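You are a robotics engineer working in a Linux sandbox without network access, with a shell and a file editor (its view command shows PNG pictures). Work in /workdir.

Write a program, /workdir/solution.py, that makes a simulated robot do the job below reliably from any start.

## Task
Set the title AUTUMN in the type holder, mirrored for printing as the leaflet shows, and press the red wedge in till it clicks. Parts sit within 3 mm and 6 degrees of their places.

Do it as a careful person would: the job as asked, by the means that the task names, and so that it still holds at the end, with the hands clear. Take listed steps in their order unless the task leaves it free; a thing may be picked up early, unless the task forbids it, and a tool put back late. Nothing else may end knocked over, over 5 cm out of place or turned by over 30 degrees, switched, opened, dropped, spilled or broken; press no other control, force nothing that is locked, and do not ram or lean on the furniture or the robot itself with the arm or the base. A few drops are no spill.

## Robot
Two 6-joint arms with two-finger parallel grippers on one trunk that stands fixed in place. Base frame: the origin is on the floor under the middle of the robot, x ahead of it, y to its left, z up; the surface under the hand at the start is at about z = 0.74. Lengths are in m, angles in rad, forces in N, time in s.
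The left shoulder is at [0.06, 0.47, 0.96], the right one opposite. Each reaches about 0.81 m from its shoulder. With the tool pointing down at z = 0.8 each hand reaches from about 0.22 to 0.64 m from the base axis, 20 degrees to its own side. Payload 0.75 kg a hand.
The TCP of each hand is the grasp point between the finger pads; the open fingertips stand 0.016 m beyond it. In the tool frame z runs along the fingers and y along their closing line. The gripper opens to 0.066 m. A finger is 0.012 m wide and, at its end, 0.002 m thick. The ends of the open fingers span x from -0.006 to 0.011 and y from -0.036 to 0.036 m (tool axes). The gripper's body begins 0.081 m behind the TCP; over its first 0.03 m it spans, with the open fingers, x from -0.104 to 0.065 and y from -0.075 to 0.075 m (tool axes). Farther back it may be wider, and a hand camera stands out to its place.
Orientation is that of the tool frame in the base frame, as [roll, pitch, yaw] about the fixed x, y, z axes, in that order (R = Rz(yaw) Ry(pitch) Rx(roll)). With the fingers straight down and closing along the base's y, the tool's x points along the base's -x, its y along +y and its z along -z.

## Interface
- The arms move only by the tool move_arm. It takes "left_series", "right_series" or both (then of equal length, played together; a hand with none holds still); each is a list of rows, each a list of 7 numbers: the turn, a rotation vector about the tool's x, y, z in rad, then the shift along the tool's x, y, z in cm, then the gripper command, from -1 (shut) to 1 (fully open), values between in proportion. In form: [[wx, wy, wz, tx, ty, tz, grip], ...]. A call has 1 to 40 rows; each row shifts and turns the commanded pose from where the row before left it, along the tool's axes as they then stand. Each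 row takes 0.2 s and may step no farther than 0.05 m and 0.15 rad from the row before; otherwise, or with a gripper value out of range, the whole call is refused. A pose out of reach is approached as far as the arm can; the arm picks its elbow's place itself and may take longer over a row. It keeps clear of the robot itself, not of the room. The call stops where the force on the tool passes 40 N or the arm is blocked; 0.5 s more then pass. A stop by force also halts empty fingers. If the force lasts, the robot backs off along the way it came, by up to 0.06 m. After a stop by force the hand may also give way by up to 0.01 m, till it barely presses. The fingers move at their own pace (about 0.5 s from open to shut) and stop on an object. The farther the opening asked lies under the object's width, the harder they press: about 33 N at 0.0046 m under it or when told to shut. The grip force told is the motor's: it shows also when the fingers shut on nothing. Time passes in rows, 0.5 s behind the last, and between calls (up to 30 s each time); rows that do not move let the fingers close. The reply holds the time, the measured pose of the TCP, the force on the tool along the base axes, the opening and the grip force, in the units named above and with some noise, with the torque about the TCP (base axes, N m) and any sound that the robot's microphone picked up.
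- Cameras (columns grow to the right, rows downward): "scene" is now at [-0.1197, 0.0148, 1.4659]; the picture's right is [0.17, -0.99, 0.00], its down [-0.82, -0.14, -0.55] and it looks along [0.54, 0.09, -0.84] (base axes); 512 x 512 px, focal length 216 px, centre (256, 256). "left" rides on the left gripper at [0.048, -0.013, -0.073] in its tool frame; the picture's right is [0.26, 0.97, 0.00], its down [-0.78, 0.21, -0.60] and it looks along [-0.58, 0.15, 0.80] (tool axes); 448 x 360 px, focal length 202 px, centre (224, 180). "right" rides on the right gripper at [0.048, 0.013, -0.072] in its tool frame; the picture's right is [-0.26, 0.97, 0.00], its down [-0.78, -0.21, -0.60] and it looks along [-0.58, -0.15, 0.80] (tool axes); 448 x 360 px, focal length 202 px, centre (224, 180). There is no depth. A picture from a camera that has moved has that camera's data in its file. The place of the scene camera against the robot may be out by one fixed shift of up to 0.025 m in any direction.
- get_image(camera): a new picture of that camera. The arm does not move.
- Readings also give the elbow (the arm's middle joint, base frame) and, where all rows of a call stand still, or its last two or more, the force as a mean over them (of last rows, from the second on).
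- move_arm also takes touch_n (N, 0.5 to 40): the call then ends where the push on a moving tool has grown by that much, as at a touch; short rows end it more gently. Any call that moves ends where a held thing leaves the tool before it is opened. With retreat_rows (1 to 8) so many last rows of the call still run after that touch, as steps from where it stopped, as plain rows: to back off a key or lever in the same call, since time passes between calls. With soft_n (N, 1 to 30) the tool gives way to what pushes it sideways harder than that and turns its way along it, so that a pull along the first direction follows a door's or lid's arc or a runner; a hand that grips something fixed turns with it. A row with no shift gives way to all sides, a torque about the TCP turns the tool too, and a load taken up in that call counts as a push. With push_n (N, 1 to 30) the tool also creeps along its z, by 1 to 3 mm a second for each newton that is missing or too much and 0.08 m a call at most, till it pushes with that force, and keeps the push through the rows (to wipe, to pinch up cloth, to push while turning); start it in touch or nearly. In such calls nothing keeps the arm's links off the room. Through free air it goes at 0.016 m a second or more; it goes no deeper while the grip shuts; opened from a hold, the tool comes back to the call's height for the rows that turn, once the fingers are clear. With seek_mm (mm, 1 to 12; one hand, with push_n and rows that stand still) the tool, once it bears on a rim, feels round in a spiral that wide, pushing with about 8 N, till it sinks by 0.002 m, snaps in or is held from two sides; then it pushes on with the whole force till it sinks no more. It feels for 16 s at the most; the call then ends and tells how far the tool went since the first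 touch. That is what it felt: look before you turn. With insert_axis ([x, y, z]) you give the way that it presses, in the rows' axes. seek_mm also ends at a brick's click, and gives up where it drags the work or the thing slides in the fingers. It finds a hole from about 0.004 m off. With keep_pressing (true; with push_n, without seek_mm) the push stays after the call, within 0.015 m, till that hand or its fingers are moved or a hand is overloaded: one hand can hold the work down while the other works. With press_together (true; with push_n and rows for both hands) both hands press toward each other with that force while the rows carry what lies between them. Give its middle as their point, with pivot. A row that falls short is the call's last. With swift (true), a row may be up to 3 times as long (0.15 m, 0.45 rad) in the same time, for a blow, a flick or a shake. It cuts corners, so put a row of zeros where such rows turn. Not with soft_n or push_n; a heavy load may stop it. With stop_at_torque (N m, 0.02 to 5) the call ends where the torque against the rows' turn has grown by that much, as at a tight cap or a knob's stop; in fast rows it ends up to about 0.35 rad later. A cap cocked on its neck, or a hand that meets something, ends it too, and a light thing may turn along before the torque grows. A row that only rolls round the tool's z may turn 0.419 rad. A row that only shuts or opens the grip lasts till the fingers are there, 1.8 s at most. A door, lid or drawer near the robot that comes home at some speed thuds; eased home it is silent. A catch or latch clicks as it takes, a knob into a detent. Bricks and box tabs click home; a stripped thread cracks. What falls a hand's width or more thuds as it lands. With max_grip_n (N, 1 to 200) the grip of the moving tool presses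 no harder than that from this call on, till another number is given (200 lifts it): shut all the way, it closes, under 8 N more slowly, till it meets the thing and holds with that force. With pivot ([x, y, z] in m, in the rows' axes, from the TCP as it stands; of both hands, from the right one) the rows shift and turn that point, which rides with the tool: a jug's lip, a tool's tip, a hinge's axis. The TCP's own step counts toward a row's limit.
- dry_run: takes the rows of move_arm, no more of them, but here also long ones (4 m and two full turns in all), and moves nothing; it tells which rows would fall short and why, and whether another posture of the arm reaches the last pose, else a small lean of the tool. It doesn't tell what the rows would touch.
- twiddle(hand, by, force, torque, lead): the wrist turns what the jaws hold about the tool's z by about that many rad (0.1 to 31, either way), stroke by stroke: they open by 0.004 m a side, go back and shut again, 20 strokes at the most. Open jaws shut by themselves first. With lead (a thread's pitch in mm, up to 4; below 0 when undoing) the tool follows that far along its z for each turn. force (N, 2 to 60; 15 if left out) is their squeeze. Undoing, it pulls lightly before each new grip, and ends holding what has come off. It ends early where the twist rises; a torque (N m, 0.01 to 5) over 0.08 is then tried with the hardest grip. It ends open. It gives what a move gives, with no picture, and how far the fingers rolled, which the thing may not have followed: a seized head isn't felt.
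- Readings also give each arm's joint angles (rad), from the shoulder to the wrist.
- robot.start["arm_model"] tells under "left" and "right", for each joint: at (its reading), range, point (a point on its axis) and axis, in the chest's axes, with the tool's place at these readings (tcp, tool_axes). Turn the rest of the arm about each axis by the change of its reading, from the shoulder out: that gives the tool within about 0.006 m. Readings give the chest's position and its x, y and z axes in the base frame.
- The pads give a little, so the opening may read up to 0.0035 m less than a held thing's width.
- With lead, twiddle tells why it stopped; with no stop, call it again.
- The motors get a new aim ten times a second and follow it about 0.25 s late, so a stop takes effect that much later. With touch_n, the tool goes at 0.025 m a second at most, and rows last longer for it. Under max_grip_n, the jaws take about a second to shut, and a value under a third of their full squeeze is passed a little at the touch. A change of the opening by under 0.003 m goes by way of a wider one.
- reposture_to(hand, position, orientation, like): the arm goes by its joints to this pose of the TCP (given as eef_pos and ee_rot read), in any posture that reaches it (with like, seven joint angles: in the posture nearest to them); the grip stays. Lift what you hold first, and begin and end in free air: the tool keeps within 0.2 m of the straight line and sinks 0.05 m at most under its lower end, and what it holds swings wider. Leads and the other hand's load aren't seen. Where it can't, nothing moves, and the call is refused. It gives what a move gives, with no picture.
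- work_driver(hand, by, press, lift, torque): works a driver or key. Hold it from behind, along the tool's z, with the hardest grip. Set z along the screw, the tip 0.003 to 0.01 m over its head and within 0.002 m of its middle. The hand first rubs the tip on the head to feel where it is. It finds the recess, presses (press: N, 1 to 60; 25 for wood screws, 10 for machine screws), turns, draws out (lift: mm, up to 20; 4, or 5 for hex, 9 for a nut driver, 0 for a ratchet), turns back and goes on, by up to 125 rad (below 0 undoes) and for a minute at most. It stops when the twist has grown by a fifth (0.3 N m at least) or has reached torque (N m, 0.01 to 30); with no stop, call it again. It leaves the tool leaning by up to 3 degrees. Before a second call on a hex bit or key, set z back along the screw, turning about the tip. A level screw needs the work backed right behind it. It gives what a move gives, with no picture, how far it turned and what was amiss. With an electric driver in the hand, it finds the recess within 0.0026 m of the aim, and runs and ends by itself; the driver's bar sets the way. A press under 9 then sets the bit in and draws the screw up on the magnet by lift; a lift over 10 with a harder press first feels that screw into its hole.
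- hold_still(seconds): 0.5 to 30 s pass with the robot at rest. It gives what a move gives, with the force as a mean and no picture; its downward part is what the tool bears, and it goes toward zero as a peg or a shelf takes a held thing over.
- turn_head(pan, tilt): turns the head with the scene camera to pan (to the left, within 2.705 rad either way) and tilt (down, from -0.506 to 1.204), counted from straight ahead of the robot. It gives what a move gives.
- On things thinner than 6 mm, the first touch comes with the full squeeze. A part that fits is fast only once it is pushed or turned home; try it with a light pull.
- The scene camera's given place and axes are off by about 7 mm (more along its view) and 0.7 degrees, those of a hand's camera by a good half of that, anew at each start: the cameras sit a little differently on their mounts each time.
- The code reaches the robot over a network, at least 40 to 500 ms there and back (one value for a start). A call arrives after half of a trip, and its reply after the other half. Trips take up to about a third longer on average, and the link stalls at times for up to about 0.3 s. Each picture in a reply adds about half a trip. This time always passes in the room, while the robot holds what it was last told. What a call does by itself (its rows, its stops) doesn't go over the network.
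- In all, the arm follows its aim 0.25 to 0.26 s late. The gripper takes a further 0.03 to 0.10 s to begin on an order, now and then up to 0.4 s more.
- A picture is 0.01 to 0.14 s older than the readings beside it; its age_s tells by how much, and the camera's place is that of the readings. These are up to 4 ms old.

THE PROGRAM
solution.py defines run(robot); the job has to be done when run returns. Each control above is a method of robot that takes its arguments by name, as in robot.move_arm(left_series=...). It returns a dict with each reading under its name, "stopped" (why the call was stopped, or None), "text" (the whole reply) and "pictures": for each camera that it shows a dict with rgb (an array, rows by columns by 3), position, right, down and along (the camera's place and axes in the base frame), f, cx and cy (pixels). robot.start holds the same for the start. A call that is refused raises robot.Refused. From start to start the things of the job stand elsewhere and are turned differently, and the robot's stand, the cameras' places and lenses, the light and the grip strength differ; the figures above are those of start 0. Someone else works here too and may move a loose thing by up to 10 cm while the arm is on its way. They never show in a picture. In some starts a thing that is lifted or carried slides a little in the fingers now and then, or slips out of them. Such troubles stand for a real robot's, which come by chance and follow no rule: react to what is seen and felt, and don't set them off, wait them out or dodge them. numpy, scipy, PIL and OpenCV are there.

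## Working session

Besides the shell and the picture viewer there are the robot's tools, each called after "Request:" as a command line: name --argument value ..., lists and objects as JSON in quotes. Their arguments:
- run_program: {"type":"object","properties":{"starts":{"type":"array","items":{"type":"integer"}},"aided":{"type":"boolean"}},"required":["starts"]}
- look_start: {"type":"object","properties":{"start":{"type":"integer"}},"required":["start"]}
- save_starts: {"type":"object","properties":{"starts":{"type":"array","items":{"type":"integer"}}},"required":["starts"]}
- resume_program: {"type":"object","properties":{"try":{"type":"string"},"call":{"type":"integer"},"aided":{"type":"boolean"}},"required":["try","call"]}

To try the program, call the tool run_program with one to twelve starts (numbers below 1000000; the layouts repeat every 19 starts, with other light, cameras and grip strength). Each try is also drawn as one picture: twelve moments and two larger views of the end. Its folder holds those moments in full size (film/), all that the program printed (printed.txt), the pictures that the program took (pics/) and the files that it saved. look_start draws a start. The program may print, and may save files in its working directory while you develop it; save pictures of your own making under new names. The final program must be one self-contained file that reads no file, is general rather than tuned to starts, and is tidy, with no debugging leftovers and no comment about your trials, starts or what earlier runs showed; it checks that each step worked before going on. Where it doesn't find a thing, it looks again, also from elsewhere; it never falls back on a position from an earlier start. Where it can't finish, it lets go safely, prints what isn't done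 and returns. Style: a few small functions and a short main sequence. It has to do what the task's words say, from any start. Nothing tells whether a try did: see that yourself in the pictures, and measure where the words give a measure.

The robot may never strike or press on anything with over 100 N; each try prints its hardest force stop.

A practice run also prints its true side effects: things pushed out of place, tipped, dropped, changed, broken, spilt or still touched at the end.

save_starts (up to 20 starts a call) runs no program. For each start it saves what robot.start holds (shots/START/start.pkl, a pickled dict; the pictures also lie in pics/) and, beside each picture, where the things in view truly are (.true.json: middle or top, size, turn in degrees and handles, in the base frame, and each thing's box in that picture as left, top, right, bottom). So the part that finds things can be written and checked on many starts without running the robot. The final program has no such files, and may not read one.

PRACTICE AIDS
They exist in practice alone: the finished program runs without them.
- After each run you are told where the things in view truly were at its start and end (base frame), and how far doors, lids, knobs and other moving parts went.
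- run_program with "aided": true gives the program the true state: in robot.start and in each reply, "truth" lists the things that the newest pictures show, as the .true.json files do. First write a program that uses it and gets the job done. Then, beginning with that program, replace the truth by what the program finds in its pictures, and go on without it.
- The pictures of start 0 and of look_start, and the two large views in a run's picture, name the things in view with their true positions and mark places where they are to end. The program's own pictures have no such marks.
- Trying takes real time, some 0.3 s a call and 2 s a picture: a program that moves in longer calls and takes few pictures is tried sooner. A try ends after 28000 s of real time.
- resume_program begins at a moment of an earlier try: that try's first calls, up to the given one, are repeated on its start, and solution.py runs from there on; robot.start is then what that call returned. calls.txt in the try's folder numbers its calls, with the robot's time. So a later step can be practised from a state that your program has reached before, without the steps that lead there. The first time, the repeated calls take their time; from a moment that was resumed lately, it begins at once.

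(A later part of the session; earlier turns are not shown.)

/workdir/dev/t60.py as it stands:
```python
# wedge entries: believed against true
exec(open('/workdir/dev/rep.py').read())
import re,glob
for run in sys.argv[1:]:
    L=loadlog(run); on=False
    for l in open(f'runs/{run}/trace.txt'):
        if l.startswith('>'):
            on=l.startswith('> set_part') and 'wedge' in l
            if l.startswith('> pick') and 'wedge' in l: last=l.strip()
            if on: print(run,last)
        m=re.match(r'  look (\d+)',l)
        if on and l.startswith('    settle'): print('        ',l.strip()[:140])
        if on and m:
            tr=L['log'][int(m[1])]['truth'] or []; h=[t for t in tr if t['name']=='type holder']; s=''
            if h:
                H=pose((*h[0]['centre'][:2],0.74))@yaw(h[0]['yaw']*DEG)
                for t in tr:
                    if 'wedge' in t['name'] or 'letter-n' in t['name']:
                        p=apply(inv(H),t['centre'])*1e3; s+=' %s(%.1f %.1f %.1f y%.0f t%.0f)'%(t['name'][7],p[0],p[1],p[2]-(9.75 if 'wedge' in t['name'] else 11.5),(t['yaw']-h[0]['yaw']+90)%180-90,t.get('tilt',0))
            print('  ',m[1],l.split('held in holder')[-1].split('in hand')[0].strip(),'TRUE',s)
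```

Request:
run_program --starts '[655802,2019,2025,2028,2011,2012,2015,2006,3,380001]' --aided true

```text
start 655802: the program ran to its end; ended at 2212 s after 1204 calls; force stops 0; side effects: none; picture: runs/028_start655802/film.png
truly, at the start (base frame, m): type holder middle [0.539, -0.045, 0.753], turned -94.0 degrees; letter-a type block middle [0.452, 0.051, 0.752], turned -21.0 degrees; letter-u type block middle [0.447, -0.057, 0.752], turned -85.0 degrees; letter-t type block middle [0.553, -0.239, 0.752], turned 165.0 degrees; letter-u type block middle [0.513, 0.151, 0.752], turned -163.0 degrees; letter-m type block middle [0.377, -0.125, 0.752], turned -133.0 degrees; letter-n type block middle [0.36, 0.065, 0.752], turned 128.0 degrees; locking wedge middle [0.489, -0.18, 0.75], turned -127.0 degrees; letter-w type block middle [0.376, -0.067, 0.752], turned -86.0 degrees; letter-v type block middle [0.431, -0.005, 0.752], turned -95.0 degrees; door lever middle [0.656, 0.411, 1.021], turned to -0.0 degrees (shut 0.0, open 40.0); stove pillar middle [0.396, -0.381, 0.773], turned -90.0 degrees; stove pillar middle [0.396, -0.427, 0.773], turned -90.0 degrees; pillar rack middle [0.396, -0.45, 0.746], turned -90.0 degrees; stove pillar middle [0.396, -0.473, 0.773], turned -90.0 degrees; type leaflet middle [0.695, -0.079, 0.873], turned -91.0 degrees
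truly, at the end (base frame, m): type holder middle [0.537, -0.048, 0.753], turned -92.0 degrees; letter-a type block middle [0.534, -0.119, 0.766], turned -92.0 degrees; letter-u type block middle [0.535, -0.095, 0.766], turned -92.0 degrees; letter-t type block middle [0.536, -0.073, 0.766], turned -92.0 degrees; letter-u type block middle [0.537, -0.051, 0.766], turned -92.0 degrees; letter-m type block middle [0.538, -0.024, 0.766], turned -92.0 degrees; letter-n type block middle [0.539, 0.005, 0.766], turned -92.0 degrees; locking wedge middle [0.54, 0.027, 0.764], turned -92.0 degrees; stove pillar middle [0.396, -0.381, 0.773], turned -90.0 degrees; stove pillar middle [0.396, -0.427, 0.773], turned -90.0 degrees; stove pillar middle [0.396, -0.473, 0.773], turned -90.0 degrees; pillar rack middle [0.396, -0.45, 0.746], turned -90.0 degrees; seal handle middle [0.396, -0.519, 0.777], turned -90.0 degrees; tealight middle [0.536, -0.425, 0.747], turned -90.0 degrees; square seal head middle [0.411, -0.6, 0.75], turned -78.0 degrees; letter-w type block middle [0.376, -0.067, 0.752], turned -86.0 degrees
truly, parts that move: door lever turns from 0 (shut) to 40 (open) degrees: -0 at the start, -0 to -0 on the way, -0 at the end
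Setback: the wedge doesn't go between the rails.
Setback: the wedge doesn't go between the rails.
Setback: the wedge doesn't go between the rails.
Setback: the wedge doesn't go between the rails.
Setback: the wedge doesn't go between the rails.
Setback: the wedge doesn't go between the rails.
!! call 1195 ['heard: snap']
AUTUMN is set and the wedge has clicked in.
latched True row AUTUMNw done: calls 1204 looks 272 real 2936s

start 2019: the program ran to its end; ended at 865 s after 385 calls; force stops 0; side effects: none; picture: runs/028_start2019/film.png
truly, at the start (base frame, m): type holder middle [0.523, 0.05, 0.753], turned -91.0 degrees; letter-a type block middle [0.428, 0.189, 0.752], turned -151.0 degrees; letter-u type block middle [0.489, -0.244, 0.752], turned -170.0 degrees; letter-t type block middle [0.493, -0.092, 0.752], turned 85.0 degrees; letter-u type block middle [0.378, 0.127, 0.752], turned 122.0 degrees; letter-m type block middle [0.461, -0.145, 0.752], turned 72.0 degrees; letter-n type block middle [0.359, 0.05, 0.752], turned 85.0 degrees; locking wedge middle [0.547, -0.09, 0.75], turned -103.0 degrees; letter-w type block middle [0.376, -0.017, 0.752], turned -86.0 degrees; letter-v type block middle [0.431, 0.045, 0.752], turned -95.0 degrees; stove pillar middle [0.396, -0.331, 0.773], turned -90.0 degrees; stove pillar middle [0.396, -0.377, 0.773], turned -90.0 degrees; stove pillar middle [0.396, -0.423, 0.773], turned -90.0 degrees; pillar rack middle [0.396, -0.4, 0.746], turned -90.0 degrees; seal handle middle [0.396, -0.469, 0.777], turned -90.0 degrees; tealight middle [0.536, -0.375, 0.747], turned -90.0 degrees
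truly, at the end (base frame, m): type holder middle [0.523, 0.05, 0.753], turned -91.0 degrees; letter-a type block middle [0.521, -0.02, 0.766], turned -91.0 degrees; letter-u type block middle [0.523, 0.047, 0.766], turned -91.0 degrees; letter-t type block middle [0.522, 0.025, 0.766], turned -91.0 degrees; letter-u type block middle [0.522, 0.003, 0.766], turned -91.0 degrees; letter-m type block middle [0.524, 0.074, 0.766], turned -91.0 degrees; letter-n type block middle [0.524, 0.104, 0.766], turned -91.0 degrees; locking wedge middle [0.524, 0.126, 0.764], turned 89.0 degrees; stove pillar middle [0.396, -0.377, 0.773], turned -90.0 degrees; stove pillar middle [0.396, -0.331, 0.773], turned -90.0 degrees; stove pillar middle [0.396, -0.423, 0.773], turned -90.0 degrees; seal handle middle [0.396, -0.469, 0.777], turned -90.0 degrees; pillar rack middle [0.396, -0.4, 0.746], turned -90.0 degrees; square seal head middle [0.411, -0.55, 0.75], turned -78.0 degrees; tealight middle [0.536, -0.375, 0.747], turned -90.0 degrees; sealing set board middle [0.516, -0.525, 0.747], turned -90.0 degrees
truly, parts that move: door lever turns from 0 (shut) to 40 (open) degrees: -0 at the start, -0 to -0 on the way, -0 at the end
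Setback: the A isn't where it was.
!! call 377 ['heard: snap']
AUTUMN is set and the wedge has clicked in.
latched True row AUTUMNw done: calls 385 looks 87 real 972s

start 2025: the program ran to its end; ended at 908 s after 440 calls; force stops 0; side effects: none; picture: runs/028_start2025/film.png
truly, at the start (base frame, m): type holder middle [0.519, 0.04, 0.753], turned -81.0 degrees; letter-a type block middle [0.407, 0.096, 0.752], turned -2.0 degrees; letter-u type block middle [0.419, -0.094, 0.752], turned 70.0 degrees; letter-t type block middle [0.375, -0.154, 0.752], turned -62.0 degrees; letter-u type block middle [0.506, -0.099, 0.752], turned -162.0 degrees; letter-m type block middle [0.368, -0.218, 0.752], turned -142.0 degrees; letter-n type block middle [0.429, 0.146, 0.752], turned 32.0 degrees; locking wedge middle [0.354, -0.105, 0.75], turned 95.0 degrees; letter-w type block middle [0.376, -0.017, 0.752], turned -86.0 degrees; letter-v type block middle [0.431, 0.045, 0.752], turned -95.0 degrees; stove pillar middle [0.396, -0.331, 0.773], turned -90.0 degrees; stove pillar middle [0.396, -0.377, 0.773], turned -90.0 degrees; pillar rack middle [0.396, -0.4, 0.746], turned -90.0 degrees; stove pillar middle [0.396, -0.423, 0.773], turned -90.0 degrees; type leaflet middle [0.691, 0.024, 0.873], turned -92.0 degrees; tealight middle [0.536, -0.375, 0.747], turned -90.0 degrees
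truly, at the end (base frame, m): type holder middle [0.519, 0.04, 0.753], turned -81.0 degrees; letter-a type block middle [0.531, -0.029, 0.766], turned -81.0 degrees; letter-u type block middle [0.527, -0.006, 0.766], turned -81.0 degrees; letter-t type block middle [0.524, 0.016, 0.766], turned -81.0 degrees; letter-u type block middle [0.52, 0.038, 0.766], turned -81.0 degrees; letter-m type block middle [0.515, 0.065, 0.766], turned -81.0 degrees; letter-n type block middle [0.511, 0.094, 0.766], turned -81.0 degrees; locking wedge middle [0.507, 0.115, 0.764], turned 100.0 degrees; stove pillar middle [0.396, -0.377, 0.773], turned -90.0 degrees; stove pillar middle [0.396, -0.331, 0.773], turned -90.0 degrees; stove pillar middle [0.396, -0.423, 0.773], turned -90.0 degrees; seal handle middle [0.396, -0.469, 0.777], turned -90.0 degrees; pillar rack middle [0.396, -0.4, 0.746], turned -90.0 degrees; tealight middle [0.536, -0.375, 0.747], turned -90.0 degrees; sealing set board middle [0.516, -0.525, 0.747], turned -90.0 degrees; melting spoon middle [0.376, -0.664, 0.748], turned -90.0 degrees
truly, parts that move: door lever turns from 0 (shut) to 40 (open) degrees: -0 at the start, -0 to -0 on the way, -0 at the end
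!! call 430 ['heard: snap']
AUTUMN is set and the wedge has clicked in.
latched True row AUTUMNw done: calls 440 looks 85 real 1040s

start 2028: the program ran to its end; ended at 603 s after 302 calls; force stops 0; side effects: none; picture: runs/028_start2028/film.png
truly, at the start (base frame, m): type holder middle [0.518, 0.031, 0.753], turned 74.0 degrees; letter-a type block middle [0.408, 0.177, 0.752], turned 81.0 degrees; letter-u type block middle [0.505, -0.167, 0.752], turned 156.0 degrees; letter-t type block middle [0.348, -0.089, 0.752], turned 6.0 degrees; letter-u type block middle [0.398, -0.093, 0.752], turned -95.0 degrees; letter-m type block middle [0.405, -0.178, 0.752], turned -157.0 degrees; letter-n type block middle [0.352, 0.143, 0.752], turned 113.0 degrees; locking wedge middle [0.452, -0.194, 0.75], turned -9.0 degrees; stove pillar middle [0.396, -0.331, 0.773], turned -90.0 degrees; stove pillar middle [0.396, -0.377, 0.773], turned -90.0 degrees; letter-w type block middle [0.376, -0.017, 0.752], turned -86.0 degrees; stove pillar middle [0.396, -0.423, 0.773], turned -90.0 degrees; pillar rack middle [0.396, -0.4, 0.746], turned -90.0 degrees; letter-v type block middle [0.431, 0.045, 0.752], turned -95.0 degrees; tealight middle [0.536, -0.375, 0.747], turned -90.0 degrees; seal handle middle [0.396, -0.469, 0.777], turned -90.0 degrees
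truly, at the end (base frame, m): type holder middle [0.517, 0.031, 0.753], turned 74.0 degrees; letter-a type block middle [0.536, 0.099, 0.766], turned 74.0 degrees; letter-u type block middle [0.518, 0.033, 0.766], turned 74.0 degrees; letter-t type block middle [0.524, 0.055, 0.766], turned 74.0 degrees; letter-u type block middle [0.53, 0.076, 0.766], turned 74.0 degrees; letter-m type block middle [0.511, 0.007, 0.766], turned 74.0 degrees; letter-n type block middle [0.503, -0.021, 0.766], turned 74.0 degrees; locking wedge middle [0.497, -0.042, 0.764], turned -106.0 degrees; stove pillar middle [0.396, -0.331, 0.773], turned -90.0 degrees; stove pillar middle [0.396, -0.377, 0.773], turned -90.0 degrees; stove pillar middle [0.396, -0.423, 0.773], turned -90.0 degrees; seal handle middle [0.396, -0.469, 0.777], turned -90.0 degrees; pillar rack middle [0.396, -0.4, 0.746], turned -90.0 degrees; tealight middle [0.536, -0.375, 0.747], turned -90.0 degrees; sealing set board middle [0.516, -0.525, 0.747], turned -90.0 degrees; melting spoon middle [0.376, -0.664, 0.748], turned -90.0 degrees
truly, parts that move: door lever turns from 0 (shut) to 40 (open) degrees: -0 at the start, -0 to -0 on the way, -0 at the end
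!! call 295 ['heard: snap']
AUTUMN is set and the wedge has clicked in.
latched True row AUTUMNw done: calls 302 looks 67 real 729s

start 2011: the program ran to its end; ended at 611 s after 301 calls; force stops 0; side effects: none; picture: runs/028_start2011/film.png
truly, at the start (base frame, m): type holder middle [0.507, 0.046, 0.753], turned -82.0 degrees; letter-a type block middle [0.509, -0.112, 0.752], turned -8.0 degrees; letter-u type block middle [0.546, -0.202, 0.752], turned -31.0 degrees; letter-t type block middle [0.399, 0.177, 0.752], turned 147.0 degrees; letter-u type block middle [0.411, -0.082, 0.752], turned -78.0 degrees; letter-m type block middle [0.436, -0.218, 0.752], turned 48.0 degrees; letter-n type block middle [0.53, 0.197, 0.752], turned -7.0 degrees; locking wedge middle [0.352, 0.058, 0.75], turned 64.0 degrees; stove pillar middle [0.396, -0.331, 0.773], turned -90.0 degrees; stove pillar middle [0.396, -0.377, 0.773], turned -90.0 degrees; letter-w type block middle [0.376, -0.017, 0.752], turned -86.0 degrees; stove pillar middle [0.396, -0.423, 0.773], turned -90.0 degrees; pillar rack middle [0.396, -0.4, 0.746], turned -90.0 degrees; seal handle middle [0.396, -0.469, 0.777], turned -90.0 degrees; tealight middle [0.536, -0.375, 0.747], turned -90.0 degrees; letter-v type block middle [0.431, 0.045, 0.752], turned -95.0 degrees
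truly, at the end (base frame, m): type holder middle [0.507, 0.046, 0.753], turned -82.0 degrees; letter-a type block middle [0.517, -0.024, 0.766], turned -82.0 degrees; letter-u type block middle [0.508, 0.043, 0.766], turned -82.0 degrees; letter-t type block middle [0.511, 0.022, 0.766], turned -82.0 degrees; letter-u type block middle [0.514, 0.0, 0.766], turned -82.0 degrees; letter-m type block middle [0.505, 0.07, 0.766], turned -82.0 degrees; letter-n type block middle [0.5, 0.099, 0.766], turned -82.0 degrees; locking wedge middle [0.497, 0.121, 0.764], turned -82.0 degrees; stove pillar middle [0.396, -0.377, 0.773], turned -90.0 degrees; stove pillar middle [0.396, -0.331, 0.773], turned -90.0 degrees; stove pillar middle [0.396, -0.423, 0.773], turned -90.0 degrees; seal handle middle [0.396, -0.469, 0.777], turned -90.0 degrees; pillar rack middle [0.396, -0.4, 0.746], turned -90.0 degrees; tealight middle [0.536, -0.375, 0.747], turned -90.0 degrees; sealing set board middle [0.516, -0.525, 0.747], turned -90.0 degrees; melting spoon middle [0.376, -0.664, 0.748], turned -90.0 degrees
!! call 293 ['heard: snap']
AUTUMN is set and the wedge has clicked in.
latched True row AUTUMNw done: calls 301 looks 69 real 727s

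start 2012: the program ran to its end; ended at 686 s after 335 calls; force stops 0; side effects: none; picture: runs/028_start2012/film.png
truly, at the start (base frame, m): type holder middle [0.539, -0.045, 0.753], turned -94.0 degrees; letter-a type block middle [0.452, 0.051, 0.752], turned -21.0 degrees; letter-u type block middle [0.447, -0.057, 0.752], turned -85.0 degrees; letter-t type block middle [0.553, -0.239, 0.752], turned 165.0 degrees; letter-u type block middle [0.513, 0.151, 0.752], turned -163.0 degrees; letter-m type block middle [0.377, -0.125, 0.752], turned -133.0 degrees; letter-n type block middle [0.36, 0.065, 0.752], turned 128.0 degrees; locking wedge middle [0.489, -0.18, 0.75], turned -127.0 degrees; letter-w type block middle [0.376, -0.067, 0.752], turned -86.0 degrees; letter-v type block middle [0.431, -0.005, 0.752], turned -95.0 degrees; stove pillar middle [0.396, -0.381, 0.773], turned -90.0 degrees; stove pillar middle [0.396, -0.427, 0.773], turned -90.0 degrees; type leaflet middle [0.695, -0.079, 0.873], turned -91.0 degrees; door lever middle [0.656, 0.411, 1.021], turned to -0.0 degrees (shut 0.0, open 40.0); pillar rack middle [0.396, -0.45, 0.746], turned -90.0 degrees; stove pillar middle [0.396, -0.473, 0.773], turned -90.0 degrees
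truly, at the end (base frame, m): type holder middle [0.539, -0.045, 0.753], turned -94.0 degrees; letter-a type block middle [0.535, -0.116, 0.766], turned -94.0 degrees; letter-u type block middle [0.536, -0.092, 0.766], turned -94.0 degrees; letter-t type block middle [0.538, -0.069, 0.766], turned -94.0 degrees; letter-u type block middle [0.539, -0.048, 0.766], turned -94.0 degrees; letter-m type block middle [0.541, -0.021, 0.766], turned -94.0 degrees; letter-n type block middle [0.543, 0.008, 0.766], turned -94.0 degrees; locking wedge middle [0.544, 0.03, 0.764], turned 87.0 degrees; stove pillar middle [0.396, -0.381, 0.773], turned -90.0 degrees; stove pillar middle [0.396, -0.427, 0.773], turned -90.0 degrees; stove pillar middle [0.396, -0.473, 0.773], turned -90.0 degrees; pillar rack middle [0.396, -0.45, 0.746], turned -90.0 degrees; seal handle middle [0.396, -0.519, 0.777], turned -90.0 degrees; tealight middle [0.536, -0.425, 0.747], turned -90.0 degrees; square seal head middle [0.411, -0.6, 0.75], turned -78.0 degrees; letter-w type block middle [0.376, -0.067, 0.752], turned -86.0 degrees
truly, parts that move: door lever turns from 0 (shut) to 40 (open) degrees: -0 at the start, -0 to -0 on the way, -0 at the end
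!! call 326 ['heard: snap']
AUTUMN is set and the wedge has clicked in.
latched True row AUTUMNw done: calls 335 looks 81 real 825s

start 2015: the program ran to its end; ended at 560 s after 266 calls; force stops 0; side effects: none; picture: runs/028_start2015/film.png
truly, at the start (base frame, m): type holder middle [0.408, -0.037, 0.753], turned 89.0 degrees; letter-a type block middle [0.303, 0.131, 0.752], turned 41.0 degrees; letter-u type block middle [0.435, -0.222, 0.752], turned -142.0 degrees; letter-t type block middle [0.381, -0.194, 0.752], turned -102.0 degrees; letter-u type block middle [0.384, -0.268, 0.752], turned 23.0 degrees; letter-m type block middle [0.285, -0.203, 0.752], turned -161.0 degrees; letter-n type block middle [0.427, 0.131, 0.752], turned -122.0 degrees; locking wedge middle [0.333, 0.061, 0.75], turned -98.0 degrees; stove pillar middle [0.296, -0.381, 0.773], turned -90.0 degrees; letter-v type block middle [0.331, -0.005, 0.752], turned -95.0 degrees; type leaflet middle [0.597, -0.126, 0.873], turned -89.0 degrees; stove pillar middle [0.296, -0.427, 0.773], turned -90.0 degrees; letter-w type block middle [0.276, -0.067, 0.752], turned -86.0 degrees; tealight middle [0.436, -0.425, 0.747], turned -90.0 degrees; stove pillar middle [0.296, -0.473, 0.773], turned -90.0 degrees; pillar rack middle [0.296, -0.45, 0.746], turned -90.0 degrees
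truly, at the end (base frame, m): type holder middle [0.408, -0.037, 0.753], turned 89.0 degrees; letter-a type block middle [0.409, 0.034, 0.766], turned 89.0 degrees; letter-u type block middle [0.409, 0.01, 0.766], turned 89.0 degrees; letter-t type block middle [0.409, -0.012, 0.766], turned 89.0 degrees; letter-u type block middle [0.408, -0.034, 0.766], turned 89.0 degrees; letter-m type block middle [0.408, -0.061, 0.766], turned 89.0 degrees; letter-n type block middle [0.407, -0.091, 0.766], turned 88.0 degrees; locking wedge middle [0.407, -0.113, 0.764], turned -90.0 degrees; stove pillar middle [0.296, -0.381, 0.773], turned -90.0 degrees; stove pillar middle [0.296, -0.427, 0.773], turned -90.0 degrees; stove pillar middle [0.296, -0.473, 0.773], turned -90.0 degrees; pillar rack middle [0.296, -0.45, 0.746], turned -90.0 degrees; seal handle middle [0.296, -0.519, 0.777], turned -90.0 degrees; tealight middle [0.436, -0.425, 0.747], turned -90.0 degrees; door lever middle [0.556, 0.411, 1.021], turned to -0.0 degrees (shut 0.0, open 40.0); square seal head middle [0.311, -0.6, 0.75], turned -78.0 degrees
truly, parts that move: door turns from 0 (shut) to 100 (open) degrees: 0 at the start, 0 to 0 on the way, 0 at the end; door lever turns from 0 (shut) to 40 (open) degrees: -0 at the start, -0 to -0 on the way, -0 at the end
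Setback: the A isn't where it was.
!! call 260 ['heard: snap']
AUTUMN is set and the wedge has clicked in.
latched True row AUTUMNw done: calls 266 looks 66 real 714s

start 2006: the program ran to its end; ended at 824 s after 340 calls; force stops 0; side effects: none; picture: runs/028_start2006/film.png
truly, at the start (base frame, m): type holder middle [0.519, 0.041, 0.753], turned -81.0 degrees; letter-a type block middle [0.407, 0.096, 0.752], turned -2.0 degrees; letter-u type block middle [0.419, -0.094, 0.752], turned 70.0 degrees; letter-t type block middle [0.375, -0.154, 0.752], turned -62.0 degrees; letter-u type block middle [0.506, -0.098, 0.752], turned -162.0 degrees; letter-m type block middle [0.368, -0.218, 0.752], turned -142.0 degrees; letter-n type block middle [0.429, 0.146, 0.752], turned 32.0 degrees; locking wedge middle [0.354, -0.104, 0.75], turned 95.0 degrees; letter-w type block middle [0.376, -0.017, 0.752], turned -86.0 degrees; letter-v type block middle [0.431, 0.045, 0.752], turned -95.0 degrees; stove pillar middle [0.396, -0.331, 0.773], turned -90.0 degrees; stove pillar middle [0.396, -0.377, 0.773], turned -90.0 degrees; stove pillar middle [0.396, -0.423, 0.773], turned -90.0 degrees; pillar rack middle [0.396, -0.4, 0.746], turned -90.0 degrees; type leaflet middle [0.691, 0.024, 0.873], turned -92.0 degrees; tealight middle [0.536, -0.375, 0.747], turned -90.0 degrees
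truly, at the end (base frame, m): type holder middle [0.519, 0.041, 0.753], turned -81.0 degrees; letter-a type block middle [0.531, -0.029, 0.766], turned -81.0 degrees; letter-u type block middle [0.527, -0.005, 0.766], turned -81.0 degrees; letter-t type block middle [0.523, 0.016, 0.766], turned -81.0 degrees; letter-u type block middle [0.52, 0.038, 0.766], turned -81.0 degrees; letter-m type block middle [0.515, 0.065, 0.766], turned -81.0 degrees; letter-n type block middle [0.511, 0.093, 0.766], turned -81.0 degrees; locking wedge middle [0.507, 0.115, 0.764], turned 99.0 degrees; stove pillar middle [0.396, -0.377, 0.773], turned -90.0 degrees; stove pillar middle [0.396, -0.331, 0.773], turned -90.0 degrees; stove pillar middle [0.396, -0.423, 0.773], turned -90.0 degrees; seal handle middle [0.396, -0.469, 0.777], turned -90.0 degrees; pillar rack middle [0.396, -0.4, 0.746], turned -90.0 degrees; square seal head middle [0.411, -0.55, 0.75], turned -78.0 degrees; tealight middle [0.536, -0.375, 0.747], turned -90.0 degrees; sealing set board middle [0.516, -0.525, 0.747], turned -90.0 degrees
Setback: the U isn't where it was.
!! call 330 ['heard: snap']
AUTUMN is set and the wedge has clicked in.
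latched True row AUTUMNw done: calls 340 looks 81 real 924s

start 3: the program ran to its end; ended at 595 s after 312 calls; force stops 0; side effects: none; picture: runs/028_start3/film.png
truly, at the start (base frame, m): type holder middle [0.481, -0.049, 0.753], turned -86.0 degrees; letter-a type block middle [0.381, -0.097, 0.752], turned -151.0 degrees; letter-u type block middle [0.5, -0.186, 0.752], turned 62.0 degrees; letter-t type block middle [0.387, -0.197, 0.752], turned 38.0 degrees; letter-u type block middle [0.372, 0.047, 0.752], turned 77.0 degrees; letter-m type block middle [0.302, -0.183, 0.752], turned 33.0 degrees; letter-n type block middle [0.341, 0.11, 0.752], turned -32.0 degrees; locking wedge middle [0.41, 0.169, 0.75], turned 99.0 degrees; letter-v type block middle [0.381, -0.005, 0.752], turned -95.0 degrees; letter-w type block middle [0.326, -0.067, 0.752], turned -86.0 degrees; stove pillar middle [0.346, -0.381, 0.773], turned -90.0 degrees; stove pillar middle [0.346, -0.427, 0.773], turned -90.0 degrees; type leaflet middle [0.644, -0.055, 0.873], turned -88.0 degrees; tealight middle [0.486, -0.425, 0.747], turned -90.0 degrees; stove pillar middle [0.346, -0.473, 0.773], turned -90.0 degrees; pillar rack middle [0.346, -0.45, 0.746], turned -90.0 degrees
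truly, at the end (base frame, m): type holder middle [0.481, -0.049, 0.753], turned -86.0 degrees; letter-a type block middle [0.486, -0.119, 0.766], turned -86.0 degrees; letter-u type block middle [0.484, -0.095, 0.766], turned -86.0 degrees; letter-t type block middle [0.483, -0.073, 0.766], turned -86.0 degrees; letter-u type block middle [0.482, -0.051, 0.766], turned -86.0 degrees; letter-m type block middle [0.479, -0.024, 0.766], turned -86.0 degrees; letter-n type block middle [0.478, 0.005, 0.766], turned -85.0 degrees; locking wedge middle [0.476, 0.027, 0.764], turned -84.0 degrees; stove pillar middle [0.346, -0.381, 0.773], turned -90.0 degrees; stove pillar middle [0.346, -0.427, 0.773], turned -90.0 degrees; stove pillar middle [0.346, -0.473, 0.773], turned -90.0 degrees; pillar rack middle [0.346, -0.45, 0.746], turned -90.0 degrees; seal handle middle [0.346, -0.519, 0.777], turned -90.0 degrees; tealight middle [0.486, -0.425, 0.747], turned -90.0 degrees; square seal head middle [0.361, -0.6, 0.75], turned -78.0 degrees; door lever middle [0.606, 0.411, 1.021], turned to -0.0 degrees (shut 0.0, open 40.0)
truly, parts that move: door lever turns from 0 (shut) to 40 (open) degrees: -0 at the start, -0 to -0 on the way, -0 at the end
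Setback: the A isn't where it was.
!! call 306 ['heard: snap']
AUTUMN is set and the wedge has clicked in.
latched True row AUTUMNw done: calls 312 looks 73 real 779s

start 380001: the program ran to its end; ended at 513 s after 291 calls; force stops 0; side effects: none; picture: runs/028_start380001/film.png
truly, at the start (base frame, m): type holder middle [0.408, -0.037, 0.753], turned 89.0 degrees; letter-a type block middle [0.303, 0.131, 0.752], turned 41.0 degrees; letter-u type block middle [0.435, -0.222, 0.752], turned -142.0 degrees; letter-t type block middle [0.381, -0.194, 0.752], turned -102.0 degrees; letter-u type block middle [0.384, -0.268, 0.752], turned 23.0 degrees; letter-m type block middle [0.285, -0.203, 0.752], turned -161.0 degrees; letter-n type block middle [0.427, 0.131, 0.752], turned -122.0 degrees; locking wedge middle [0.333, 0.061, 0.75], turned -98.0 degrees; letter-v type block middle [0.331, -0.005, 0.752], turned -95.0 degrees; letter-w type block middle [0.276, -0.067, 0.752], turned -86.0 degrees; stove pillar middle [0.296, -0.381, 0.773], turned -90.0 degrees; type leaflet middle [0.597, -0.126, 0.873], turned -89.0 degrees; stove pillar middle [0.296, -0.427, 0.773], turned -90.0 degrees; tealight middle [0.436, -0.425, 0.747], turned -90.0 degrees; stove pillar middle [0.296, -0.473, 0.773], turned -90.0 degrees; pillar rack middle [0.296, -0.45, 0.746], turned -90.0 degrees
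truly, at the end (base frame, m): type holder middle [0.408, -0.037, 0.753], turned 89.0 degrees; letter-a type block middle [0.41, 0.033, 0.766], turned 89.0 degrees; letter-u type block middle [0.408, 0.009, 0.766], turned 89.0 degrees; letter-t type block middle [0.408, -0.013, 0.766], turned 89.0 degrees; letter-u type block middle [0.408, -0.035, 0.766], turned 89.0 degrees; letter-m type block middle [0.407, -0.062, 0.766], turned 89.0 degrees; letter-n type block middle [0.407, -0.091, 0.766], turned 89.0 degrees; locking wedge middle [0.407, -0.113, 0.764], turned -91.0 degrees; stove pillar middle [0.296, -0.381, 0.773], turned -90.0 degrees; stove pillar middle [0.296, -0.427, 0.773], turned -90.0 degrees; stove pillar middle [0.296, -0.473, 0.773], turned -90.0 degrees; pillar rack middle [0.296, -0.45, 0.746], turned -90.0 degrees; seal handle middle [0.296, -0.519, 0.777], turned -90.0 degrees; tealight middle [0.436, -0.425, 0.747], turned -90.0 degrees; door lever middle [0.556, 0.411, 1.021], turned to -0.0 degrees (shut 0.0, open 40.0); square seal head middle [0.311, -0.6, 0.75], turned -78.0 degrees
truly, parts that move: door turns from 0 (shut) to 100 (open) degrees: 0 at the start, 0 to 0 on the way, 0 at the end; door lever turns from 0 (shut) to 40 (open) degrees: -0 at the start, -0 to -0 on the way, -0 at the end
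Setback: the A isn't where it was.
!! call 285 ['heard: snap']
AUTUMN is set and the wedge has clicked in.
latched True row AUTUMNw done: calls 291 looks 70 real 688s
```

```bash
cd /workdir; python3 dev/t60.py 028_start655802 | cut -c1-150 | awk 'NR<75'; echo ...; python3 dev/t60.py 028_start655802 | cut -c1-150 | tail -30
```

```text
028_start655802 > pick call 294  wedge left lean 40 open 46
028_start655802 > pick call 294  wedge left lean 40 open 46
         settle 1  from [-4.8 2.6 9.8 -0.9 1.6 -0.0] to [1.3 0.3 1.4 0.1 -0.1 0.2] F [-0.7  0.   2. ]
   70 [-75.5 0.5 42.9 -0.2 -0.9 -0.0] TRUE  n(-56.1 0.1 14.5 y2 t0)  (-75.2 0.8 41.3 y0 t1)
         settle 6 FAIL from [1.5 0.5 15.6 -0.2 -0.9 -0.0] to [0.1 -1.2 -0.3 -0.6 0.1 -0.5] F [-8.1  4.6  2.8]
   71 [-77.3 -1.0 26.8 -0.7 0.3 -0.5] TRUE  n(-55.1 0.2 14.5 y1 t0)  (-76.1 -1.3 25.3 y0 t1)
         settle 2  from [-0.3 -1.0 1.5 -0.7 0.3 -0.5] to [0.2 -0.0 -0.3 -0.5 -0.6 0.2] F [ 6.3 -3.7  3.4]
         settle 3 FAIL from [0.2 -0.0 5.7 -0.5 -0.6 0.2] to [1.5 2.4 4.6 0.4 -0.8 -0.1] F [-1.8  2.  12.4]
   72 [-75.9 2.3 23.8 0.4 -0.8 -0.0] TRUE  n(-54.1 0.2 14.5 y0 t0)  (-74.3 1.8 22.3 y0 t2)
         settle 3  from [1.7 2.6 -3.2 0.6 -0.6 -0.1] to [-0.6 0.5 -0.7 -0.3 0.1 -0.2] F [ 4.4 -3.6 -5.9]
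   73 [-78.4 0.3 26.6 -0.3 0.6 -0.3] TRUE  n(-54.1 0.2 14.5 y0 t0)  (-77.2 -0.4 25.3 y0 t1)
         settle 3  from [-0.9 0.7 1.3 -0.3 0.6 -0.3] to [-0.0 0.1 -0.2 -0.1 0.1 -0.0] F [14.8 -8.9 -5. ]
         settle 3 FAIL from [-0.0 0.1 5.8 -0.1 0.1 -0.0] to [0.2 1.4 4.5 1.4 -1.2 0.2] F [-1.6  1.9  4.6]
   74 [-77.5 1.0 24.1 1.4 -1.2 0.1] TRUE  n(-54.1 0.2 14.5 y0 t0)  (-76.2 0.7 22.3 y0 t3)
         settle 6 FAIL from [0.1 1.7 -1.8 1.1 -1.3 0.1] to [0.1 -0.8 -0.6 0.6 -1.1 0.1] F [ 6.1 -4.6 -2.7]
   75 [-77.2 -1.6 26.7 0.6 -1.4 0.0] TRUE  n(-54.1 0.2 14.5 y0 t0)  (-76.0 -2.3 25.3 y0 t3)
         settle 6 FAIL from [-0.2 -0.8 1.4 0.6 -1.4 0.0] to [0.3 0.6 1.4 1.2 -0.3 0.3] F [-11.9   6.8   2.9]
         settle 3 FAIL from [0.3 0.6 7.4 1.2 -0.3 0.3] to [1.3 1.9 4.8 1.2 -0.6 0.1] F [-3.2  2.2  9.8]
   76 [-75.9 1.3 23.9 1.1 -0.6 0.0] TRUE  n(-54.1 0.2 14.5 y1 t0)  (-74.2 0.8 22.3 y0 t3)
         settle 1  from [2.4 1.5 -2.8 1.1 -0.5 0.0] to [1.1 -0.1 -1.3 0.5 -0.1 0.4] F [ 9.2 -5.6 -5.7]
   77 [-77.4 0.2 25.9 0.5 0.0 0.4] TRUE  n(-53.1 0.3 14.5 y1 t0)  (-76.2 -0.3 24.3 y1 t2)
         settle 1  from [0.9 0.2 0.6 0.5 0.0 0.4] to [0.0 -0.2 -0.1 0.4 0.4 0.3] F [ 4.1 -3.3 -5.1]
         settle 3 FAIL from [0.0 -0.2 5.9 0.4 0.4 0.3] to [1.4 2.6 4.7 1.5 -0.2 -0.2] F [-8.3  7.4 10.9]
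   78 [-76.9 2.3 23.9 1.4 -0.1 -0.3] TRUE  n(-53.1 0.3 14.5 y1 t0)  (-75.3 1.8 22.3 y0 t3)
         settle 5  from [0.8 1.6 -3.0 0.9 -0.0 -0.0] to [-0.3 -0.1 0.5 0.3 0.5 0.3] F [ 7.2 -4.1 -4.6]
   79 [-78.1 1.1 27.7 0.3 0.6 0.2] TRUE  n(-53.1 0.3 14.5 y1 t0)  (-76.2 0.7 26.3 y1 t2)
         settle 1  from [-0.6 0.6 2.4 0.3 0.6 0.2] to [-0.6 -0.2 0.4 0.7 0.3 0.1] F [ 9.3 -5.2 -4.3]
         settle 3 FAIL from [-0.6 -0.2 6.4 0.7 0.3 0.1] to [2.4 2.4 4.3 1.5 -0.7 0.3] F [-3.5  2.4 10.4]
   80 [-75.2 2.7 23.7 1.4 -1.0 0.1] TRUE  n(-53.1 0.3 14.5 y1 t0)  (-74.3 1.8 22.3 y0 t3)
         settle 1  from [1.2 3.8 -2.9 1.4 -0.9 0.2] to [-0.3 0.1 1.5 -0.4 -0.2 -0.2] F [-6.7  5.1  0.1]
   81 [-76.8 -0.7 28.5 -0.5 -0.3 -0.4] TRUE  n(-53.1 0.3 14.5 y1 t0)  (-75.1 -1.2 27.3 y0 t1)
         settle 1  from [-0.5 0.5 3.2 -0.5 -0.3 -0.4] to [0.3 0.2 -0.2 -0.3 -0.7 0.1] F [ 8.7 -4.2 -1. ]
         settle 3 FAIL from [0.3 0.2 5.8 -0.3 -0.7 0.1] to [1.4 1.6 5.6 0.2 -1.4 0.2] F [-8.7  6.7 14.8]
   82 [-74.9 0.2 24.8 0.2 -1.7 0.3] TRUE  n(-53.1 0.3 14.5 y1 t0)  (-74.2 -0.2 23.3 y1 t2)
         settle 5  from [2.9 -0.9 -2.2 0.0 -2.0 0.6] to [-1.0 0.4 -0.9 0.6 0.9 -0.4] F [ 4.  -2.4  1.3]
   83 [-79.0 1.9 25.9 0.6 1.1 -0.4] TRUE  n(-53.1 0.3 14.5 y1 t0)  (-77.3 1.6 24.3 y0 t2)
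         settle 1  from [-1.2 0.9 0.6 0.6 1.1 -0.4] to [-0.7 -0.2 -1.1 -0.1 0.9 0.0] F [-11.3   5.8   3.5]
         settle 3 FAIL from [-0.7 -0.2 4.9 -0.1 0.9 0.0] to [2.3 3.2 4.1 0.8 -0.3 0.2] F [-3.   1.1  8.3]
   84 [-75.4 4.2 23.6 0.7 -0.3 0.0] TRUE  n(-53.1 0.3 14.5 y1 t0)  (-74.4 2.8 22.3 y0 t2)
028_start655802 > pick call 429  wedge left lean -40 open 46
028_start655802 > pick call 429  wedge left lean -40 open 46
         settle 1  from [-5.2 3.7 6.1 0.7 2.0 1.2] to [-1.1 -0.2 -0.3 0.2 0.6 0.5] F [-2.3  0.   3.1]
   102 [-78.2 0.2 41.4 0.2 -0.5 0.3] TRUE  n(-53.1 0.3 14.5 y1 t0)  (-77.1 -1.4 41.3 y0 t1)
         settle 5  from [-1.2 0.2 14.1 0.2 -0.5 0.3] to [-0.4 -0.6 -1.3 -0.7 -1.3 0.4] F [-11.7   5.9   2. ]
   103 [-77.5 -0.5 25.9 -0.7 -1.6 0.3] TRUE  n(-53.1 0.3 14.5 y1 t0)  (-77.1 -1.4 25.3 y0 t1)
         settle 2  from [-0.5 -0.5 0.6 -0.7 -1.6 0.3] to [0.5 0.4 0.8 0.4 0.1 -0.1] F [-13.6   8.3   3.2]
         settle 3 FAIL from [0.5 0.4 6.8 0.4 0.1 -0.1] to [1.1 2.0 6.0 0.3 -0.4 0.0] F [-3.2  3.4 13.4]
   104 [-76.7 2.2 24.9 0.1 -0.3 0.3] TRUE  n(-53.1 0.3 15.5 y0 t5)  (-75.2 0.8 25.3 y0 t0)
         settle 3  from [1.1 2.4 -1.9 -0.2 -0.2 0.4] to [0.5 -0.3 0.6 -0.3 -0.7 -0.1] F [-2.5  0.6 -3.1]
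   105 [-77.0 -0.6 27.8 -0.3 -0.6 -0.1] TRUE  n(-53.1 -0.7 14.5 y0 t0)  (-76.0 -2.3 28.3 y-1 t0)
         settle 2  from [0.5 -0.2 2.5 -0.3 -0.6 -0.1] to [-0.3 -0.2 -0.4 -0.1 -0.5 0.1] F [17.  -9.5 -5.2]
         settle 3 FAIL from [-0.3 -0.2 5.6 -0.1 -0.5 0.1] to [0.3 2.4 5.5 1.0 -2.1 0.7] F [-7.2  6.1  8.1]
   106 [-77.2 1.4 24.6 0.9 -2.5 0.6] TRUE  n(-53.1 -0.7 14.5 y1 t1)  (-76.2 0.7 24.3 y0 t2)
         settle 6 FAIL from [-0.3 2.1 -2.4 0.6 -2.5 0.8] to [0.4 1.2 1.0 1.0 -1.2 -0.1] F [-2.4  0.6  0.6]
   107 [-76.4 0.9 28.4 1.1 -1.2 -0.1] TRUE  n(-53.1 0.3 14.5 y-1 t0)  (-75.2 -0.2 28.3 y-1 t2)
         settle 1  from [0.6 1.7 3.1 1.1 -1.2 -0.1] to [0.0 -0.1 1.1 0.6 -1.1 -0.1] F [ 5.  -3.5 -0.5]
         settle 3 FAIL from [0.0 -0.1 7.1 0.6 -1.1 -0.1] to [-0.7 2.9 3.6 0.8 -2.0 0.3] F [-4.   5.1 10. ]
   108 [-78.2 2.5 22.9 0.8 -1.8 0.3] TRUE  n(-53.1 0.3 16.5 y0 t10)  (-77.2 0.6 22.3 y0 t2)
         settle 6 FAIL from [-0.2 2.3 -4.1 0.8 -1.7 0.1] to [0.5 -0.1 2.7 0.0 -0.2 -0.1] F [-6.   3.3 -0.1]
   109 [-77.7 -0.3 29.9 0.0 -0.3 -0.3] TRUE  n(-54.1 -0.8 14.5 y0 t0)  (-76.1 -1.3 29.3 y-1 t0)
         settle 6  from [0.6 -0.3 4.6 0.0 -0.3 -0.3] to [-0.8 0.3 -0.7 -0.1 0.1 0.1] F [-8.1  5.3  3.7]
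         settle 3 FAIL from [-0.8 0.3 5.3 -0.1 0.1 0.1] to [0.5 1.7 4.1 -0.1 -1.3 -0.0] F [-8.2  7.4 12.2]
   110 [-78.1 1.8 23.3 -0.1 -1.2 0.1] TRUE  n(-52.2 0.4 14.5 y1 t0)  (-77.2 0.6 23.3 y0 t1)
         settle 3  from [0.0 2.3 -1.7 0.3 -1.4 -0.3] to [0.6 -0.2 0.9 -0.8 -1.4 -0.1] F [-9.9  5.3  0.2]
   111 [-76.9 0.8 27.7 -0.9 -1.0 0.2] TRUE  n(-53.1 0.3 14.5 y1 t0)  (-75.2 -0.2 27.3 y0 t1)
         settle 2  from [0.6 0.3 2.4 -0.9 -1.0 0.2] to [-0.7 0.3 0.4 -0.3 0.4 -0.1] F [ 3.  -0.9  0.2]
         settle 3 FAIL from [-0.7 0.3 6.4 -0.3 0.4 -0.1] to [0.7 1.1 4.8 0.7 -1.2 0.1] F [-14.4  10.8  11. ]
   112 [-77.0 1.6 24.1 0.6 -1.1 -0.1] TRUE  n(-52.2 0.4 14.5 y0 t2)  (-75.2 -0.2 24.3 y0 t2)
         settle 5  from [-0.8 2.4 -2.9 0.4 -1.2 -0.3] to [0.6 0.2 -0.0 0.2 -0.4 -0.1] F [14.6 -6.6 -2.8]
   113 [-75.6 -0.7 27.1 0.3 -0.3 0.0] TRUE  n(-53.1 -0.7 14.5 y0 t0)  (-74.0 -2.2 27.3 y0 t1)
         settle 4  from [0.7 0.5 1.8 0.3 -0.3 0.0] to [-0.3 0.3 0.8 0.6 -0.4 -0.0] F [16.9 -8.7 -2.1]
         settle 2 FAIL from [-0.3 0.3 6.8 0.6 -0.4 -0.0] to [0.3 2.7 6.1 0.6 -1.3 0.3] F [-4.8  6.  13.1]
   114 [-76.3 1.6 24.9 0.5 -1.4 0.3] TRUE  n(-53.1 0.3 15.5 y0 t7)  (-75.2 -0.2 25.3 y0 t2)
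         settle 5  from [1.6 0.8 -2.2 0.5 -1.5 0.3] to [0.2 0.3 -0.5 0.2 -1.0 -0.1] F [ 2.2 -1.6  0.6]
...
         settle 6 FAIL from [3.0 0.3 -3.4 1.0 -1.8 0.4] to [0.3 0.6 0.1 0.9 -0.8 0.3] F [ 7.9 -5.3 -0.7]
   239 [-77.9 1.0 26.8 0.7 -0.7 0.2] TRUE  n(-53.0 0.1 14.5 y0 t0)  (-78.1 1.3 25.3 y0 t7)
         settle 1  from [0.4 1.0 1.5 0.7 -0.7 0.2] to [-0.2 -0.2 -0.3 0.5 -0.4 0.3] F [ 0.3  0.2 -2.1]
         settle 3 FAIL from [-0.2 -0.2 5.7 0.5 -0.4 0.3] to [1.7 0.8 3.8 0.8 -0.7 0.3] F [-7.3  5.3  8.2]
   240 [-76.8 0.8 22.9 0.7 -0.4 0.3] TRUE  n(-53.0 0.1 14.5 y0 t0)  (-77.1 0.3 22.3 y0 t7)
         settle 2  from [0.9 0.1 -4.2 0.7 -0.4 0.2] to [-0.1 -0.2 1.5 0.1 0.4 0.1] F [ 9.8 -5.5 -1.5]
   241 [-77.8 0.4 28.5 -0.0 0.9 0.1] TRUE  n(-53.0 0.1 14.5 y0 t0)  (-78.1 0.3 27.3 y0 t8)
         settle 1  from [-0.3 -0.1 3.2 -0.0 0.9 0.1] to [-0.7 0.0 -0.3 0.3 0.9 -0.0] F [ 8.8 -6.2 -1.5]
         settle 3 FAIL from [-0.7 0.0 5.7 0.3 0.9 -0.0] to [2.1 0.4 3.5 0.5 0.2 0.3] F [-14.2  10.4  12.7]
   242 [-75.6 0.8 22.7 0.4 0.9 0.2] TRUE  n(-53.0 0.1 14.5 y0 t0)  (-75.1 1.4 22.3 y0 t7)
         settle 4  from [0.8 1.6 -4.4 0.2 0.8 0.4] to [0.3 0.6 1.5 0.3 1.0 0.2] F [13.1 -7.9 -4.8]
   243 [-76.4 -0.4 28.9 0.3 1.7 0.1] TRUE  n(-53.0 0.1 14.5 y0 t0)  (-76.1 0.3 28.3 y0 t7)
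         settle 2  from [-0.1 0.8 3.6 0.3 1.7 0.1] to [-0.1 0.2 -0.1 0.7 1.1 0.0] F [13.4 -8.5 -3.6]
         settle 3 FAIL from [-0.1 0.2 5.9 0.7 1.1 0.0] to [0.8 1.4 3.8 1.5 -0.3 0.4] F [11.2 -5.8  3.2]
   244 [-75.6 0.1 23.2 1.5 0.7 0.5] TRUE  n(-53.0 0.1 14.5 y0 t0)  (-75.1 0.4 22.3 y0 t6)
         settle 5  from [2.2 -0.9 -3.9 1.7 0.5 0.8] to [-0.1 -0.3 -1.3 0.6 -0.3 0.1] F [-5.9  3.8  2.8]
   245 [-78.0 1.0 26.1 0.6 0.7 -0.1] TRUE  n(-53.0 0.1 14.5 y0 t0)  (-77.1 1.3 25.3 y0 t5)
         settle 0  from [-0.2 0.0 0.8 0.6 0.7 -0.1] to [-0.2 0.0 0.8 0.6 0.7 -0.1] F [-5.9  3.8  2.8]
         settle 3 FAIL from [-0.2 0.0 6.8 0.6 0.7 -0.1] to [1.9 1.4 4.2 0.5 0.0 0.2] F [-5.2  2.   8.8]
   246 [-74.9 2.1 23.3 0.3 -3.6 0.1] TRUE  n(-53.0 0.1 14.5 y0 t0)  (-76.1 2.3 22.3 y0 t4)
028_start655802 > pick call 1143  wedge left lean -40 open 46
028_start655802 > pick call 1143  wedge left lean -40 open 46
         settle 1  from [-0.9 0.9 6.9 -0.5 0.6 0.3] to [-0.8 0.3 -2.0 0.1 -0.0 0.5] F [ 2.7 -2.2  1.6]
   264 [-77.7 0.1 40.0 -0.0 -0.5 0.3] TRUE  n(-53.0 0.1 14.5 y0 t0)  (-77.1 0.3 39.3 y-1 t1)
         settle 6 FAIL from [-0.7 0.1 12.7 -0.0 -0.5 0.3] to [-0.4 -1.2 -1.0 0.0 -0.7 -0.2] F [-12.8   7.    1.8]
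   265 [-78.3 -1.0 25.9 -0.2 -0.9 -0.1] TRUE  n(-53.0 0.1 14.5 y0 t0)  (-77.0 -0.7 26.3 y-1 t1)
         settle 1  from [-1.3 -1.0 0.6 -0.2 -0.9 -0.1] to [0.3 -0.3 -0.1 -0.2 -1.3 0.1] F [-2.9  2.3  4. ]
         settle 3 FAIL from [0.3 -0.3 5.9 -0.2 -1.3 0.1] to [-0.9 1.8 0.7 -0.2 -1.7 0.4] F [-4.5  5.4  6.5]
   266 [-77.6 1.7 20.5 -0.3 -1.8 0.3] TRUE  n(-53.0 0.1 14.5 y0 t0)  (-76.1 1.3 20.3 y-1 t1)
         settle 5 FAIL from [-1.4 1.7 3.5 -0.3 -1.8 0.3] to [-1.2 1.3 0.2 0.5 -0.1 0.2] F [1.7 2.3 7.7]
```

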